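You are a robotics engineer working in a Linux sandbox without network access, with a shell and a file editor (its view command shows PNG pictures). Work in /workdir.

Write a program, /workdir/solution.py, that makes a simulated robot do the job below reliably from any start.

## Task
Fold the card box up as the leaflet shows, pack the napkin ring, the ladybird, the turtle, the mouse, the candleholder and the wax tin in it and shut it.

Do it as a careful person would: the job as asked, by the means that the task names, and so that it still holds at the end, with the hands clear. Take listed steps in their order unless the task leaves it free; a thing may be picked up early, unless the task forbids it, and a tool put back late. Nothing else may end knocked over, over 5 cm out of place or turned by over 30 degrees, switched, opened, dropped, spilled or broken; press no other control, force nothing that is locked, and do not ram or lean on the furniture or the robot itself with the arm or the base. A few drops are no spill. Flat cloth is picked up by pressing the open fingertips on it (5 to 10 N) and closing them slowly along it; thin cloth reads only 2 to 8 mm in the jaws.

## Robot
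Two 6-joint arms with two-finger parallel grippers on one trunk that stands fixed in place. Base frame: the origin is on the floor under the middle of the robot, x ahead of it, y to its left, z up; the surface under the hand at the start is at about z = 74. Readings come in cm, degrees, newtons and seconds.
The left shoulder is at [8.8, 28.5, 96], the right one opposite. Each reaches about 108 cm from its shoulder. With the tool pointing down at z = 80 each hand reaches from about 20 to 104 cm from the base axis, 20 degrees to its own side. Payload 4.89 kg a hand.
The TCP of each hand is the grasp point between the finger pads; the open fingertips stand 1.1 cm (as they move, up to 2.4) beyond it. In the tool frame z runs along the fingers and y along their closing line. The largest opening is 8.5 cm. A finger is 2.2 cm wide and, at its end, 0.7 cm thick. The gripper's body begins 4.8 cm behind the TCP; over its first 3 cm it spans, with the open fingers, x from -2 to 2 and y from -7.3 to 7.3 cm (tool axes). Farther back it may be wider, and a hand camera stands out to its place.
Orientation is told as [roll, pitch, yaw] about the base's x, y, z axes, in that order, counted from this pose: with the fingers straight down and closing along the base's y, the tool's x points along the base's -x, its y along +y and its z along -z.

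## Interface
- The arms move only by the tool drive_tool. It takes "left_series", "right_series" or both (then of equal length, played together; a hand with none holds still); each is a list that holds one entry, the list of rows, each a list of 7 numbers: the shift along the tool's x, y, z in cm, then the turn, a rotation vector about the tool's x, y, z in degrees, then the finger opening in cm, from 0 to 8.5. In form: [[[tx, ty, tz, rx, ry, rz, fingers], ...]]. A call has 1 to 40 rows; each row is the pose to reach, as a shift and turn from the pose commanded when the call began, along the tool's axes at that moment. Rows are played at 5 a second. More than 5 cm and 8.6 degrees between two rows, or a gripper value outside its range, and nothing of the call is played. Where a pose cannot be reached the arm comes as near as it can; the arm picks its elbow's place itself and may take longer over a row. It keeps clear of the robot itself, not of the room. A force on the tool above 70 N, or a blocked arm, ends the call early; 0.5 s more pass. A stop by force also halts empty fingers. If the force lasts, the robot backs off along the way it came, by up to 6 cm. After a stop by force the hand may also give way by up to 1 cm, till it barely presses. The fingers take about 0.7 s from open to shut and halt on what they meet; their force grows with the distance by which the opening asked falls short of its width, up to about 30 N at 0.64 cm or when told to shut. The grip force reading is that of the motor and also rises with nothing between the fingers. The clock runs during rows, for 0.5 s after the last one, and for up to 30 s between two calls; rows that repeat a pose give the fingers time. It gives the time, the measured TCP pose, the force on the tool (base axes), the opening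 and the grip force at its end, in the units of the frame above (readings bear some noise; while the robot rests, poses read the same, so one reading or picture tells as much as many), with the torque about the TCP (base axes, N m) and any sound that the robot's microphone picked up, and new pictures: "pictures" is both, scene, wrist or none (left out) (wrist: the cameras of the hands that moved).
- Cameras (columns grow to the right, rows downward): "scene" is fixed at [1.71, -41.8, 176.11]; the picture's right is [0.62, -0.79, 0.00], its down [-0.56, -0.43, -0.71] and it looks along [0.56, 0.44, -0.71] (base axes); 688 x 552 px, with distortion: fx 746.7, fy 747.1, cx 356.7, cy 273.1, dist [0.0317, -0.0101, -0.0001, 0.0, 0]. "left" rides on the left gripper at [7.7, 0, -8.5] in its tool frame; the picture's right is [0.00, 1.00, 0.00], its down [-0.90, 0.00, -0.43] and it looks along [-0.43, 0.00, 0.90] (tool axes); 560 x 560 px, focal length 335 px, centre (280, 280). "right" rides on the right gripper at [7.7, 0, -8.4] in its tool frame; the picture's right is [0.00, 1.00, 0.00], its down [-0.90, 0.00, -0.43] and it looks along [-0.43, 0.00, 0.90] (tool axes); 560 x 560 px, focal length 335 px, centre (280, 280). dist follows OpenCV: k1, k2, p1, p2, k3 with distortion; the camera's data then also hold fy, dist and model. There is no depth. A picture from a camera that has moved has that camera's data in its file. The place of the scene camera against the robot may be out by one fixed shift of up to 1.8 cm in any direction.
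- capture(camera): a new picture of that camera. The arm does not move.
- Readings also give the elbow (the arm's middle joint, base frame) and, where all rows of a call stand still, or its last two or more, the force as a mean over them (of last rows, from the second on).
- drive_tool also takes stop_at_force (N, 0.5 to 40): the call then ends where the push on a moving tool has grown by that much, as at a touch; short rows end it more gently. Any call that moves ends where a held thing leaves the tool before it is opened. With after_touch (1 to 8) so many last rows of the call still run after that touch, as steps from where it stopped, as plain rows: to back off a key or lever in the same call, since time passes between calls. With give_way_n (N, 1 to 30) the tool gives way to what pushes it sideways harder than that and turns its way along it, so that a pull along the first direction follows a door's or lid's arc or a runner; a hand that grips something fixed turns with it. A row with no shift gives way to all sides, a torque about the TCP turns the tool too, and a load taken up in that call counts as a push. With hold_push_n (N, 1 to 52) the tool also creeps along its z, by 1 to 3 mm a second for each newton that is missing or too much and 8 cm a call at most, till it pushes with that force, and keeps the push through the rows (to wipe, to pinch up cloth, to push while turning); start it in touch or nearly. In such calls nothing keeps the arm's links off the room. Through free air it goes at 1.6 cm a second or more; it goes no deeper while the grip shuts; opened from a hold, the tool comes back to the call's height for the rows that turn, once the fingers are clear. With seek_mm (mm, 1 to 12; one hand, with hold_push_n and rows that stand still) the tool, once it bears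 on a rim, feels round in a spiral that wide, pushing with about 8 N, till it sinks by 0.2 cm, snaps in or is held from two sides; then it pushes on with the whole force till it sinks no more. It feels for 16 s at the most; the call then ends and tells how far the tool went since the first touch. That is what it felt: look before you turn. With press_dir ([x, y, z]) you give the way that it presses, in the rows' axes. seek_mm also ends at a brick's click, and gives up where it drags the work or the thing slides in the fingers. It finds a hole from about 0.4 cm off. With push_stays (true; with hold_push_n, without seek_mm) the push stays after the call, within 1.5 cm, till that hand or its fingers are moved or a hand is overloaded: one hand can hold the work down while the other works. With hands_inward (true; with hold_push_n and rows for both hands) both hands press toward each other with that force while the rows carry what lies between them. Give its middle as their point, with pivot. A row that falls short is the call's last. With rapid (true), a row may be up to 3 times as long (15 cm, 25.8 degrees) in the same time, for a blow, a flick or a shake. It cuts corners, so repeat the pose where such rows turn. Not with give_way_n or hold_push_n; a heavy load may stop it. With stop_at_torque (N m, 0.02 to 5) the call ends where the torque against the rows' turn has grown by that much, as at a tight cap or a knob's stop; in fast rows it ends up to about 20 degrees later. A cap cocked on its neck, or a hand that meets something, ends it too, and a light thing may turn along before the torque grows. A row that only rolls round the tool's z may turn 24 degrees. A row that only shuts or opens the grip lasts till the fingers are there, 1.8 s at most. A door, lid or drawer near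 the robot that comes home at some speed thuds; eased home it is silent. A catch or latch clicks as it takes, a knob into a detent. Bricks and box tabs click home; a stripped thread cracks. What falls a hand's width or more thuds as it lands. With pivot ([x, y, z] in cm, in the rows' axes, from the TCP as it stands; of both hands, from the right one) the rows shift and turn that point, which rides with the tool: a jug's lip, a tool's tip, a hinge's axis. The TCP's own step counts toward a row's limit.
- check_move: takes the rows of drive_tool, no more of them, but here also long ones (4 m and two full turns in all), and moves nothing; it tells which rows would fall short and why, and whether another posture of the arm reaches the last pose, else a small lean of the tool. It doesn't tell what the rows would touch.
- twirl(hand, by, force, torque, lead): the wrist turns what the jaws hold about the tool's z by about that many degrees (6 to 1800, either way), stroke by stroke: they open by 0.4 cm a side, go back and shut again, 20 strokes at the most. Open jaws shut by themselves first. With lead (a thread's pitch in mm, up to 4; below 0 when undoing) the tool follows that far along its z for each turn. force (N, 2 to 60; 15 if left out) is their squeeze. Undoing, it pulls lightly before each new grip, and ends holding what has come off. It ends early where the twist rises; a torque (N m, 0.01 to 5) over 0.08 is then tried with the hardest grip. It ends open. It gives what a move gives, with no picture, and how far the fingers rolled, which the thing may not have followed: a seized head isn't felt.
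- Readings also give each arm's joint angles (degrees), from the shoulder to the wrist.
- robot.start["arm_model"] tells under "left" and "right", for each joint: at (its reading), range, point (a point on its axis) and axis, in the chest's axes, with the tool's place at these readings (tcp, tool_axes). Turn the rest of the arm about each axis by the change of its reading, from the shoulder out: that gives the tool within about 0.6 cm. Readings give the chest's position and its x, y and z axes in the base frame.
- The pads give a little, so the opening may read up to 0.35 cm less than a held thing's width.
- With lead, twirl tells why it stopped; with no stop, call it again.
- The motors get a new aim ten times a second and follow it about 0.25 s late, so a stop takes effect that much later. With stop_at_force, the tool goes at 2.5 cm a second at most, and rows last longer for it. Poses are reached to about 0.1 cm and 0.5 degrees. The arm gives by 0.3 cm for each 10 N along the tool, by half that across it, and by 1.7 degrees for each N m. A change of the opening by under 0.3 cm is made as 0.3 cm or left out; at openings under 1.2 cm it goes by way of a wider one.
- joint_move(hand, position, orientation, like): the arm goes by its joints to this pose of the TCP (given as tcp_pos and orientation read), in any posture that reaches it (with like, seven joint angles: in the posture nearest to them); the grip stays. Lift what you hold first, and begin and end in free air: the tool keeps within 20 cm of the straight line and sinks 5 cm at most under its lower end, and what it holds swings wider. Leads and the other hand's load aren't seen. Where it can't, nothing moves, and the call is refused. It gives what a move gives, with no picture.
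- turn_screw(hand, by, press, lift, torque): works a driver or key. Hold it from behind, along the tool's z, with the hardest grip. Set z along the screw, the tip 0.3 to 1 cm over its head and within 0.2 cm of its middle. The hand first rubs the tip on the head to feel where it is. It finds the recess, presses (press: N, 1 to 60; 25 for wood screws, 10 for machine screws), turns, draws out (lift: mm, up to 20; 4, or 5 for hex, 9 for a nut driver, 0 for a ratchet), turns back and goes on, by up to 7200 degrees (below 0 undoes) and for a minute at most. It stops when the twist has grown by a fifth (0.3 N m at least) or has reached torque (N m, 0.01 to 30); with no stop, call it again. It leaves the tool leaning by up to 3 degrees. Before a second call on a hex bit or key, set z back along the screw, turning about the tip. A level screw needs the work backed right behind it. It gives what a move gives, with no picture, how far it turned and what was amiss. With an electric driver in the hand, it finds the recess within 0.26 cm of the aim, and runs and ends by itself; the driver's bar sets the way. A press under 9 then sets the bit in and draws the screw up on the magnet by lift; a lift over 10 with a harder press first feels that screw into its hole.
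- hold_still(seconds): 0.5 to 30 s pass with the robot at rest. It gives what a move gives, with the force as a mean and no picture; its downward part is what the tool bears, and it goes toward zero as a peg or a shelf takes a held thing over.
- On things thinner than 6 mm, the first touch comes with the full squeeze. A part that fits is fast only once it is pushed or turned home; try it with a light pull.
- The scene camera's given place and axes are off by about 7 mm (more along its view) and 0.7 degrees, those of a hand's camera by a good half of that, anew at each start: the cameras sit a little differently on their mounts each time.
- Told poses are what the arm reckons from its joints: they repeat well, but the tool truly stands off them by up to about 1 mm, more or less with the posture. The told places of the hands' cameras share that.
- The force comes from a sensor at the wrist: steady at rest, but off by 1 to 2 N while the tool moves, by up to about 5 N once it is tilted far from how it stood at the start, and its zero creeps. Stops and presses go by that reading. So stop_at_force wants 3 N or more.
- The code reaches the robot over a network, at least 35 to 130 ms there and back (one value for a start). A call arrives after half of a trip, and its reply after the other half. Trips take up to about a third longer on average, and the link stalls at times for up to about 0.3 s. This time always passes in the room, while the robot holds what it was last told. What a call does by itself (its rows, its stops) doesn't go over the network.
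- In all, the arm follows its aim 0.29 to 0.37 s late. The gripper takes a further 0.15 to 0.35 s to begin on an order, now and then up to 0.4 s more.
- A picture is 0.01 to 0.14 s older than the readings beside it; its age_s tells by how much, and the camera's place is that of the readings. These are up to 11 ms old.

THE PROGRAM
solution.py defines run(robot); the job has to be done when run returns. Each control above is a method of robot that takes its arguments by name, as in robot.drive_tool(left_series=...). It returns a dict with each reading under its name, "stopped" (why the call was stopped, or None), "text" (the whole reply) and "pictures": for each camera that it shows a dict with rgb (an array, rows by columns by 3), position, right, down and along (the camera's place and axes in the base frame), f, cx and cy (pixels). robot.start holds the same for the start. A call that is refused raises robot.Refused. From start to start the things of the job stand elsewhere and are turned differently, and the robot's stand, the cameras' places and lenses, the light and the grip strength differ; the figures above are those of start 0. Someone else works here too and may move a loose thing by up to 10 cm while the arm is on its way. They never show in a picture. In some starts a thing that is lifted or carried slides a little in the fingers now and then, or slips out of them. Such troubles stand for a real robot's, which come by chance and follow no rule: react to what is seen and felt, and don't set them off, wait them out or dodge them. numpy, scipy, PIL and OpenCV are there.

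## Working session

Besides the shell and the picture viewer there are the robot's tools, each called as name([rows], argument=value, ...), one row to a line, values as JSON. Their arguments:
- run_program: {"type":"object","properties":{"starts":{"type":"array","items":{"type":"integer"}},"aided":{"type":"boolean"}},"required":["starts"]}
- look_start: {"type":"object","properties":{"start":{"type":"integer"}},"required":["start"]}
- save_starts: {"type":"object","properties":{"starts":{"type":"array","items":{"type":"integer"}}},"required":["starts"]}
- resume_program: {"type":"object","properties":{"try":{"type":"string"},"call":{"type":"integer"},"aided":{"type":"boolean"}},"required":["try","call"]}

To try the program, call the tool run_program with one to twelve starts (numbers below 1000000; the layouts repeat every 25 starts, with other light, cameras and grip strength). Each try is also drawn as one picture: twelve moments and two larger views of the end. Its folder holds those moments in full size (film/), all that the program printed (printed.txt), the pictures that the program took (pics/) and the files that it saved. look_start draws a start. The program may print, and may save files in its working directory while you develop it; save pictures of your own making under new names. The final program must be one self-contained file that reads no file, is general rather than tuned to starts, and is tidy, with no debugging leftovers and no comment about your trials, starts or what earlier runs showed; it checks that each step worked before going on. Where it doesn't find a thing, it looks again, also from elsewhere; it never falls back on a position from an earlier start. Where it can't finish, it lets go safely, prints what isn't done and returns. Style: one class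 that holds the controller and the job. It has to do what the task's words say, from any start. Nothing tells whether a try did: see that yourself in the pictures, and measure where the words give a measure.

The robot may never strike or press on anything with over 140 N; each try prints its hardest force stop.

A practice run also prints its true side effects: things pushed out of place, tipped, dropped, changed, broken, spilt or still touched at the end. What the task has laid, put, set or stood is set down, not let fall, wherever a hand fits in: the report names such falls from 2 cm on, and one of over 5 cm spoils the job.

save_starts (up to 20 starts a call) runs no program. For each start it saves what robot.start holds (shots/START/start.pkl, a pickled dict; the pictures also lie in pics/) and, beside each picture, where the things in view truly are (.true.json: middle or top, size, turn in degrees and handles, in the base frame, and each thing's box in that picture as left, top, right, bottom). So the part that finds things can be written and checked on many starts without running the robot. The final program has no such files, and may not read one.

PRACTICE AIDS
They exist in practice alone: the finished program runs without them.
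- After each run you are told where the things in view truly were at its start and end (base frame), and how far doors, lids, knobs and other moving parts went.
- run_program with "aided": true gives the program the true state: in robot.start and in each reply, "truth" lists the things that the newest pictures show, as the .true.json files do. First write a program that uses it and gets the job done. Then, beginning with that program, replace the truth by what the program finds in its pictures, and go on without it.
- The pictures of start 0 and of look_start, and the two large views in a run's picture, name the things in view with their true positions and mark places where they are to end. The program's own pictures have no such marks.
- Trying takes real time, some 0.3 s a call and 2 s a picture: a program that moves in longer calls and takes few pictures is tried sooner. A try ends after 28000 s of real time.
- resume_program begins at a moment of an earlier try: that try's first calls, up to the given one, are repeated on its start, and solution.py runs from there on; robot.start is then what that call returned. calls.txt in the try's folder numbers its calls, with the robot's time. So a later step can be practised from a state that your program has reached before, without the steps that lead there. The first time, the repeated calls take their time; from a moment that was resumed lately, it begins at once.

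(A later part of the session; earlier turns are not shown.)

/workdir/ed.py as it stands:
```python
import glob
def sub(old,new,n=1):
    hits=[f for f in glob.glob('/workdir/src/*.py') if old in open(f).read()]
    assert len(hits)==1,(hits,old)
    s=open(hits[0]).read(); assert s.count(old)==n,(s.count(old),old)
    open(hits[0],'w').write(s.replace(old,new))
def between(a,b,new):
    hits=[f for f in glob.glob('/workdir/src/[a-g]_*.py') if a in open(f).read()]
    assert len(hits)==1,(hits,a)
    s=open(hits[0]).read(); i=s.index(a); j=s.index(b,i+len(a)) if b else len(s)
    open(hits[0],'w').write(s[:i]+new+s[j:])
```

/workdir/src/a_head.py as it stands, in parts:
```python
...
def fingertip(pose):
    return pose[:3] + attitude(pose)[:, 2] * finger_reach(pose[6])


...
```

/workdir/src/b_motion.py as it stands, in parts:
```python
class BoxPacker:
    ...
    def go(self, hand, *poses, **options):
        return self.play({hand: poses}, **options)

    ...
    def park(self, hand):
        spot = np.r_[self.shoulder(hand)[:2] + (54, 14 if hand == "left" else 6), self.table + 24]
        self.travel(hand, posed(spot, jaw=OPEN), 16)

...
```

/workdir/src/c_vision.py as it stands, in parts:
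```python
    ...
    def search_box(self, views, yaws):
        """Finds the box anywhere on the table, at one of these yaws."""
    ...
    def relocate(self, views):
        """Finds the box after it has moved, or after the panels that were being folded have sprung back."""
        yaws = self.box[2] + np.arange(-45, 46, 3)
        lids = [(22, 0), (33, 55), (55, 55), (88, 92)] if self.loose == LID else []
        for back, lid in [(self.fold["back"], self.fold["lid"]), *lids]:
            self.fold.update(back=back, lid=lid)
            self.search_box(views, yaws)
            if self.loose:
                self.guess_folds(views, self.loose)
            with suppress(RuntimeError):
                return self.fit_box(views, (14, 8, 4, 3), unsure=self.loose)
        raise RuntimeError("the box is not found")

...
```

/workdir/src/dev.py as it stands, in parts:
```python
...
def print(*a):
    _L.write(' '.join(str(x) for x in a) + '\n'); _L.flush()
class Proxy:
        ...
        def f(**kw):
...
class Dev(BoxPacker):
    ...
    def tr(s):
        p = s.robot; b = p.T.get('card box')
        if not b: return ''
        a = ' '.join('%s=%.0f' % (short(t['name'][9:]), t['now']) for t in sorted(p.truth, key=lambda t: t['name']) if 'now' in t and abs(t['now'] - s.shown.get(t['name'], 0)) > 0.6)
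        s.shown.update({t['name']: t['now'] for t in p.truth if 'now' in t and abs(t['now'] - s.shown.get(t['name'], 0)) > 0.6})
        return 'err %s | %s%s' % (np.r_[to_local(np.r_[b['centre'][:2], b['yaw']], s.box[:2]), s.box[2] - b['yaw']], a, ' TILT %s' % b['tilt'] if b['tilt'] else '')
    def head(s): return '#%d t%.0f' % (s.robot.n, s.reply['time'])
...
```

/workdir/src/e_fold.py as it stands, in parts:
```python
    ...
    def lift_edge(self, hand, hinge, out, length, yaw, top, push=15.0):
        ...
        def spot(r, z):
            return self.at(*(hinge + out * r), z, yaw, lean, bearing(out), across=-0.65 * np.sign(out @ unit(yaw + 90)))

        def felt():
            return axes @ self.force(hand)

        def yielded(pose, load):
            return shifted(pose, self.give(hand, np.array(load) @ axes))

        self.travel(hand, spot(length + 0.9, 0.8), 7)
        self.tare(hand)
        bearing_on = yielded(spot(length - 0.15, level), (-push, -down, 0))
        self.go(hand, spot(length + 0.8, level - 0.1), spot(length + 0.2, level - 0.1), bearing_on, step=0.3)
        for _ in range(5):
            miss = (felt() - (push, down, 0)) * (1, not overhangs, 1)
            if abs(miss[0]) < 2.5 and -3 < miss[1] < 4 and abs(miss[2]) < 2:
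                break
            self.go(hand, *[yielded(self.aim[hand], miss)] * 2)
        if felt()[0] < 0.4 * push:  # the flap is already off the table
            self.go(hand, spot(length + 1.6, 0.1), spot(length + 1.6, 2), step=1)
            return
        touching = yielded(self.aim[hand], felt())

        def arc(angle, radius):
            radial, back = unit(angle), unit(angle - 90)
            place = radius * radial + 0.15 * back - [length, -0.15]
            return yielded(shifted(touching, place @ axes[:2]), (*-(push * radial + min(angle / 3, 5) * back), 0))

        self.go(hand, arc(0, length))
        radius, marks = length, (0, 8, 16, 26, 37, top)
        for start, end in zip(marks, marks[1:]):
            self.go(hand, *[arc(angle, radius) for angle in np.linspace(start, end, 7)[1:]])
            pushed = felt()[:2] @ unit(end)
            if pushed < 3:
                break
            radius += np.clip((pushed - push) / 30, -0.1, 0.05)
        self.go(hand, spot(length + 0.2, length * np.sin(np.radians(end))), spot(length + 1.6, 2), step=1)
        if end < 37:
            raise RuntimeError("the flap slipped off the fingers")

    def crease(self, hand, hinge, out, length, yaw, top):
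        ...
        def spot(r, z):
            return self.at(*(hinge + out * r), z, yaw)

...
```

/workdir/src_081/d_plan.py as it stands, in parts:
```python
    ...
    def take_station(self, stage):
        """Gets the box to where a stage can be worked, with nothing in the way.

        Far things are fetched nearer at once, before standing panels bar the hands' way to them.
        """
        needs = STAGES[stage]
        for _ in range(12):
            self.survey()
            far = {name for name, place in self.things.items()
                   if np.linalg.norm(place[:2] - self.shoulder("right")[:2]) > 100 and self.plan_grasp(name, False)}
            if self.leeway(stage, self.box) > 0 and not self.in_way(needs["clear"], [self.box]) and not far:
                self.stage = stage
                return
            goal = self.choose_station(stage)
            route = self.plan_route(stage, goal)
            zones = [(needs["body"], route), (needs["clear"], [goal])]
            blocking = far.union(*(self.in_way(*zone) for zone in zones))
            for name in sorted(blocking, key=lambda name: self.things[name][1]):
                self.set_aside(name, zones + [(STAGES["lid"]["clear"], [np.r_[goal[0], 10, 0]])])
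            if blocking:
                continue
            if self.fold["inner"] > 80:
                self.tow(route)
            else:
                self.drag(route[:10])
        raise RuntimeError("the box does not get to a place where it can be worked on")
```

```bash
cd /workdir && for s in 1 2 7 10 13; do echo "== $s"; grep -v "survey\|DESYNC\|STOP\|TEXT\| fit \[" runs/089_start$s/log.txt | grep -v "^#.* \(find\|stand the near side\)" | uniq | cut -c1-150 | awk '{k=$0; gsub(/[0-9#.\-]/,"",k); if (c[k]++<2) print}' | tail -12; done
```

```text
== 1
#207 t416 fold the front ears in
   #223 t462 INJECT ['fold_ears', 'swing_ear']  LBE=93 LS=87 RBE=92 RFE=91 RS=86
Trying to fold the front ears in: injected.
#256 t534 roll the front wall over
   #260 t543 INJECT ['fold_front', 'hold_for_front', 'hold', 'approach']  LFE=91 RFE=93
Trying to roll the front wall over: injected.
#319 t651 stand the near wing up
   #345 t709 INJECT ['fold_flap', 'crease']  LLW=158 RS=90
Trying to stand the near wing up: injected.
Trying to stand the near wing up: the flap slipped off the fingers.
Not done: stand the near wing up; stand the far wing up; stand the flap up; raise the back wall; pack the napkin ring; pack the ladybird; pack the tur
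#578 t1124 real 1087 err [ 0.18  0.06 -0.2 ] | LLW=88 WT=81
== 2
Trying to stand the flap up: injected.
Trying to stand the flap up: the flap slipped off the fingers.
      #461 t894 the right hand fell short r[-0.56  9.   14.21] F[-0.1 -0.3  0.4] g1.39  IW=98 WT=81
Trying to stand the flap up: the right hand fell short.
      #469 t904 the right hand fell short r[-0.4   8.69 14.75] F[-0.1  0.1 -0.6] g0.00  FW=90
Trying to stand the flap up: the right hand fell short.
      #477 t913 the right hand fell short r[-0.42  8.7  14.95] F[-0.2 -0.1 -0.2] g0.00  
      #485 t922 the right hand fell short r[-0.42  8.71 14.94] F[-0.1 -0.1  0. ] g0.00  
      #493 t932 the right hand fell short r[-0.42  8.7  14.94] F[ 0.3 -0.1 -0.2] g0.00  
      #501 t941 the right hand fell short r[-0.41  8.71 14.95] F[ 0.4 -0.4 -0.5] g0.00  
Not done: stand the flap up; raise the back wall; pack the napkin ring; pack the ladybird; pack the turtle; pack the mouse; pack the candleholder; pac
#509 t957 real 938 err [0.04 0.07 0.11] | LF=28
== 7
#516 t992 stand the near wing up
      #526 t1009 the right hand fell short r[ 1.44 15.47 10.81] F[ 0.1  1.  -0.1] g0.00  LS=90 RS=90
Trying to stand the near wing up: the right hand fell short.
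      #532 t1016 the right hand fell short r[ 1.43 15.48 10.79] F[-0.   0.8  0.8] g0.00  
      #534 t1019 the right hand fell short r[ 1.43 15.48 10.79] F[0.  0.4 0.1] g0.00  
Trying to stand the near wing up: the right hand fell short.
      #540 t1026 the right hand fell short r[ 1.43 15.48 10.79] F[-0.1  0.4  0.4] g0.00  
      #542 t1028 the right hand fell short r[ 1.43 15.49 10.79] F[-0.3  1.   0.2] g0.00  
      #545 t1032 the right hand fell short r[ 1.43 15.48 10.79] F[-0.3  0.6  0.7] g0.00  
      #550 t1038 the right hand fell short r[ 1.43 15.48 10.79] F[0.  0.5 0.2] g0.00  
Not done: stand the near wing up; stand the far wing up; stand the flap up; raise the back wall; pack the napkin ring; pack the ladybird; pack the tur
#598 t1101 real 981 err [-0.14  0.01  0.19] | 
== 10
Trying to stand the flap up: injected.
   #364 t736 INJECT ['fold_flap', 'lift_edge']  LS=90
Trying to stand the flap up: injected.
      #386 t770 the right hand fell short r[-0.55 11.93 13.02] F[ 0.1 -0.3 -0.1] g1.08  
Trying to stand the flap up: the right hand fell short.
      #394 t780 the right hand fell short r[-0.53 11.92 13.02] F[-0.  -0.1 -0.1] g0.00  
Trying to stand the flap up: the right hand fell short.
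      #410 t799 the right hand fell short r[-0.53 11.92 13.02] F[ 0.2 -0.2  0.1] g0.00  
      #418 t808 the right hand fell short r[-0.53 11.92 13.02] F[ 0.1 -0.1  0.1] g0.00  
      #426 t818 the right hand fell short r[-0.53 11.92 13.02] F[-0.  -0.2  0. ] g0.00  
Not done: stand the flap up; raise the back wall; pack the napkin ring; pack the ladybird; pack the turtle; pack the mouse; pack the candleholder; pac
#442 t844 real 789 err [-0.09  0.09 -0.17] | LF=1 WT=82
== 13
Trying to stand the flap up: injected.
Trying to stand the flap up: the flap slipped off the fingers.
      #443 t889 the right hand fell short r[-0.61 13.25 12.15] F[-0.1 -0.2 -0.5] g0.47  LS=90
Trying to stand the flap up: the right hand fell short.
      #451 t899 the right hand fell short r[-0.64 13.32 12.91] F[-0.1  0.6 -1.3] g0.00  
Trying to stand the flap up: the right hand fell short.
      #459 t908 the right hand fell short r[-0.64 13.34 13.52] F[ 0.1  0.3 -1.3] g0.00  
      #467 t918 the right hand fell short r[-0.59 13.25 13.81] F[ 0.5 -0.4 -1.1] g0.00  
      #475 t927 the right hand fell short r[-0.59 13.26 13.8 ] F[ 0.4  0.1 -0.8] g0.00  
      #483 t937 the right hand fell short r[-0.59 13.26 13.8 ] F[ 0.2  0.4 -0.8] g0.00  
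Not done: stand the flap up; raise the back wall; pack the napkin ring; pack the ladybird; pack the turtle; pack the mouse; pack the candleholder; pac
#491 t952 real 954 err [ 0.06 -0.   -0.28] | LFE=90
```

```bash
cd /workdir && python3 - <<'E'
from ed import *
sub('''        for _ in range(5):
            miss = (felt() - (push, down, 0)) * (1, not overhangs, 1)
            if abs(miss[0]) < 2.5 and -3 < miss[1] < 4 and abs(miss[2]) < 2:
                break
            self.go(hand, *[yielded(self.aim[hand], miss)] * 2)
        if felt()[0] < 0.4 * push:  # the flap is already off the table
            self.go(hand, spot(length + 1.6, 0.1), spot(length + 1.6, 2), step=1)
            return
''','''        for _ in range(5):
            miss = (felt() - (push, down, 0)) * (1, not overhangs, 1)
            if abs(miss[0]) < 2.5 and -3 < miss[1] < 4 and abs(miss[2]) < 2:
                break
            self.go(hand, *[yielded(self.aim[hand], miss)] * 2)
            if felt()[0] < 0.3 * push:  # the flap is already off the table
                self.go(hand, spot(length + 1.6, 0.1), spot(length + 1.6, 2), step=1)
                return
''')
sub('''        if end < 37:
            raise RuntimeError("the flap slipped off the fingers")
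''','')
sub('''                self.stage = stage
                return
''','''                self.stage = stage
                self.park("left")
                return
''')
E
for s in 90 3 4 6 8 9 11; do echo "== $s"; grep "INJECT\|Trying\|FAILED\|FORCE" runs/089_start$s/log.txt | grep -v injected | cut -c1-110 | sed 's/ *#[0-9]* t[0-9]* //'; done
```

```text
== 90
INJECT ['take_station', 'drag', 'drag']  
INJECT ['fold_flap', 'lift_edge']  
INJECT ['fold_flap', 'brace', 'hold', 'approach']  LFE=-40 LS=92
INJECT ['fold_ears', 'swing_ear', 'travel', 'travel']  LBE=90 LS=87 RBE=93 RFE=-30 RS=85
INJECT ['fold_ears', 'swing_ear']  RFE=88
INJECT ['fold_front', 'raise_front', 'start_front', 'lift_edge']  FW=2 IW=11 RFE=92 RS=84 WT=11
INJECT ['fold_flap', 'crease']  LLW=92 LS=90 RLW=89
Trying to pack the ladybird: the ladybird is not properly in the fingers.
INJECT ['pack', 'carry']  FW=89 IW=96 LFE=90 RFE=90 RS=90 WT=84
INJECT ['pack', 'carry']  BW=22
== 3
INJECT ['fold_flap', 'crease']  LBE=-52 LFE=-52 LS=154
INJECT ['fold_ears', 'hold_for_front', 'hold', 'approach', 'travel', 'travel']  LBE=94 LS=88 RBE=
INJECT ['fold_front', 'raise_front', 'start_front', 'lift_edge', 'travel', 'travel']  
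INJECT ['fold_front', 'hold_for_front', 'hold', 'approach', 'travel', 'travel']  LFE=89
Trying to pack the napkin ring: the napkin ring is not properly in the fingers.
INJECT ['shut_lid', 'swing_lid']  BW=87 FW=89 IW=94 LBE=89 lid=84 LF=92 WT=85
== 4
INJECT ['take_station', 'drag', 'drag', 'approach']  
INJECT ['take_station', 'drag', 'drag', 'press']  
INJECT ['fold_flap', 'lift_edge']  LFE=-39 LS=92
INJECT ['fold_ears', 'swing_ear']  LBE=91 LFE=88 LS=87 RBE=94 RS=84
INJECT ['fold_ears', 'swing_ear', 'travel', 'travel']  
INJECT ['fold_front', 'raise_front', 'start_front', 'lift_edge', 'travel', 'travel']  RS=84
INJECT ['fold_front', 'raise_front', 'start_front', 'lift_edge', 'travel', 'travel']  
INJECT ['fold_flap', 'crease']  LLW=93 LF=59 RLW=90 RS=90
INJECT ['shut_lid', 'swing_lid', 'travel', 'travel']  FW=90 IW=96 LFE=90 LS=90 LF=60 RFE=90 WT=8
INJECT ['shut_lid', 'swing_lid', 'hold_front_wall', 'hold', 'approach']  
== 6
INJECT ['take_station', 'drag', 'drag']  
FIT FAILED [ 76.18   8.37 -33.47] err [  3.18   0.27 -13.47] | 
INJECT ['fold_flap', 'lift_edge']  LFE=-39 LS=92 RS=8
INJECT ['fold_ears', 'swing_ear']  LBE=92 LFE=88 LS=87 RBE=95 RS=84
INJECT ['fold_flap', 'lift_edge']  LLW=93 RLW=90 RS=90
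INJECT ['pack', 'pick', 'pick', 'grip']  FW=90 IW=97 LFE=90 LF=58 WT=82
Trying to pack the candleholder: stopped in row 8 (right hand): the held thing left the tool; the commanded po
INJECT ['shut_lid', 'swing_lid']  BW=91 LBE=93 lid=70
FIT FAILED [69.12  9.86 -0.43] err [ 0.12  0.46 -0.43] | BW=48 LBE=92 lid=39
FIT FAILED [70.   12.5  -3.43] err [ 1.    3.1  -3.43] | 
FIT FAILED [113.    -8.5    5.57] err [ 44.   -17.9    5.57] | 
== 8
INJECT ['fold_flap', 'crease']  LBE=91 LLW=94 RBE=93 RS=90
INJECT ['fold_flap', 'lift_edge']  
INJECT ['shut_lid', 'swing_lid']  BW=88 FW=90 IW=97 LBE=89 lid=91 LF=88 RBE=89 WT=82
== 9
INJECT ['take_station', 'drag', 'drag', 'approach']  
INJECT ['fold_flap', 'brace', 'hold', 'approach', 'travel', 'travel']  
INJECT ['fold_ears', 'swing_ear']  LBE=92 LFE=88 LS=88 RBE=95 RFE=155 RS=86
INJECT ['take_station', 'drag', 'drag']  RS=80
INJECT ['fold_front', 'raise_front', 'start_front', 'lift_edge']  LFE=92 RFE=91
INJECT ['fold_flap', 'crease']  LLW=23 RS=90
INJECT ['fold_flap', 'lift_edge', 'travel', 'travel']  
Trying to stand the near wing up: the flap slipped off the fingers.
INJECT ['fold_flap', 'crease']  LLW=93 LS=90 RLW=156
INJECT ['fold_flap', 'brace', 'hold', 'approach', 'travel', 'travel']  RLW=95
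INJECT ['raise_back', 'hold_front_wall', 'hold', 'approach']  FW=90 IW=97 LFE=90 RFE=90 WT=82
== 11
INJECT ['fold_ears', 'swing_ear']  LBE=94 LFE=-36 LS=87 RS=90
INJECT ['fold_ears', 'swing_ear']  LBE=96 LFE=89 RBE=93 RS=86
INJECT ['fold_front']  FW=89 IW=91 RFE=90 WT=78
FIT FAILED [75.27  7.32 -3.85] err [-0.14  0.11  0.15] | IW=52 LS=90 WT=55
INJECT ['fold_flap', 'crease']  LLW=92 RLW=23
INJECT ['fold_flap', 'crease']  LF=103 RLW=91
INJECT ['raise_back', 'hold_front_wall', 'hold', 'approach', 'travel', 'travel']  FW=90 IW=98 RS=
INJECT ['raise_back', 'hold_front_wall', 'hold', 'press']  
INJECT ['shut_lid', 'swing_lid']  BW=91 lid=70 LF=58 RBE=95
FIT FAILED [73.53  9.83  0.29] err [-0.07  0.03  0.29] | BW=48 lid=39 RBE=93
FIT FAILED [74.5  12.5   0.29] err [0.9  2.7  0.29] | 
FIT FAILED [75.    6.5  45.29] err [ 1.4  -3.3  45.29] | 
INJECT ['shut_lid', 'swing_lid', 'hold_front_wall', 'hold', 'press']  
```

```bash
cd /workdir && python3 - <<'E'
from ed import *
sub('''        yaws = self.box[2] + np.arange(-45, 46, 3)
        lids''','''        last = self.box
        lids''')
sub('''            self.search_box(views, yaws)
            if self.loose''','''            self.search_box(views, last[2] + np.arange(-45, 46, 3))
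            if self.loose''')
sub('''        raise RuntimeError("the box is not found")''','''        self.box = last
        raise RuntimeError("the box is not found")''')
E
grep -A12 "pack the candleholder$" runs/089_start6/log.txt | cut -c1-170
cat > exp_fault.py <<'E'
import random
_rng = random.Random()
_d = Dev.drive
def _drive(s, hands, rows, **o):
    r = _d(s, hands, rows, **o)
    st = [f.name for f in traceback.extract_stack()]
    low = min(fingertip(s.aim[h])[2] for h in hands) < s.table + 20
    w = 0.02
    if 'crease' in st or 'raise_front' in st: w = 0.08
    if 'raise_back' in st or 'swing_lid' in st: w = 0.12
    if 'pack' in st or 'travel' in st or 'approach' in st or 'press' in st or 'drag' in st: w = 0.006
    if not r and low and s.attempt < 2 and 'let_go' not in st and 'insist' in st and _rng.random() < w:
        print('  ', s.head(), 'INJECT', [n for n in st[st.index('insist') + 2:] if n not in ('go', 'play', '_drive')], s.tr().split('|')[-1])
        raise RuntimeError('injected')
    return r
Dev.drive = _drive
E
TRIES=9 EXP=exp_fault.py ./mk dev 0 ""
```

```text
#486 t1056 pack the candleholder
   STOP 494 stopped in row 8 (right hand): the held thing left the tool; the commanded pose is now the measured one
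Trying to pack the candleholder: stopped in row 8 (right hand): the held thing left the tool; the commanded pose is now the measured one.
   #511 t1094 survey [69.07  9.82 -0.49] edge 58.5 n(75,7) l(65,14) t(70,14) m(69,7) w(97,-24) c(86,-17)
#527 t1135 pack the wax tin
   #534 t1151 picked wax tin right any [ 96.93 -23.4   76.61   0.    -6.    -0.     0.  ] w 4.32
#554 t1199 check the contents
#557 t1203 shut the lid
   #570 t1242 INJECT ['shut_lid', 'swing_lid']  BW=91 LBE=93 lid=70
Trying to shut the lid: injected.
   #584 t1258 FIT FAILED [69.12  9.86 -0.43] err [ 0.12  0.46 -0.43] | BW=48 LBE=92 lid=39
   #584 t1258 FIT FAILED [70.   12.5  -3.43] err [ 1.    3.1  -3.43] | 
   #584 t1258 FIT FAILED [113.    -8.5    5.57] err [ 44.   -17.9    5.57] | 
1549 solution.py
```

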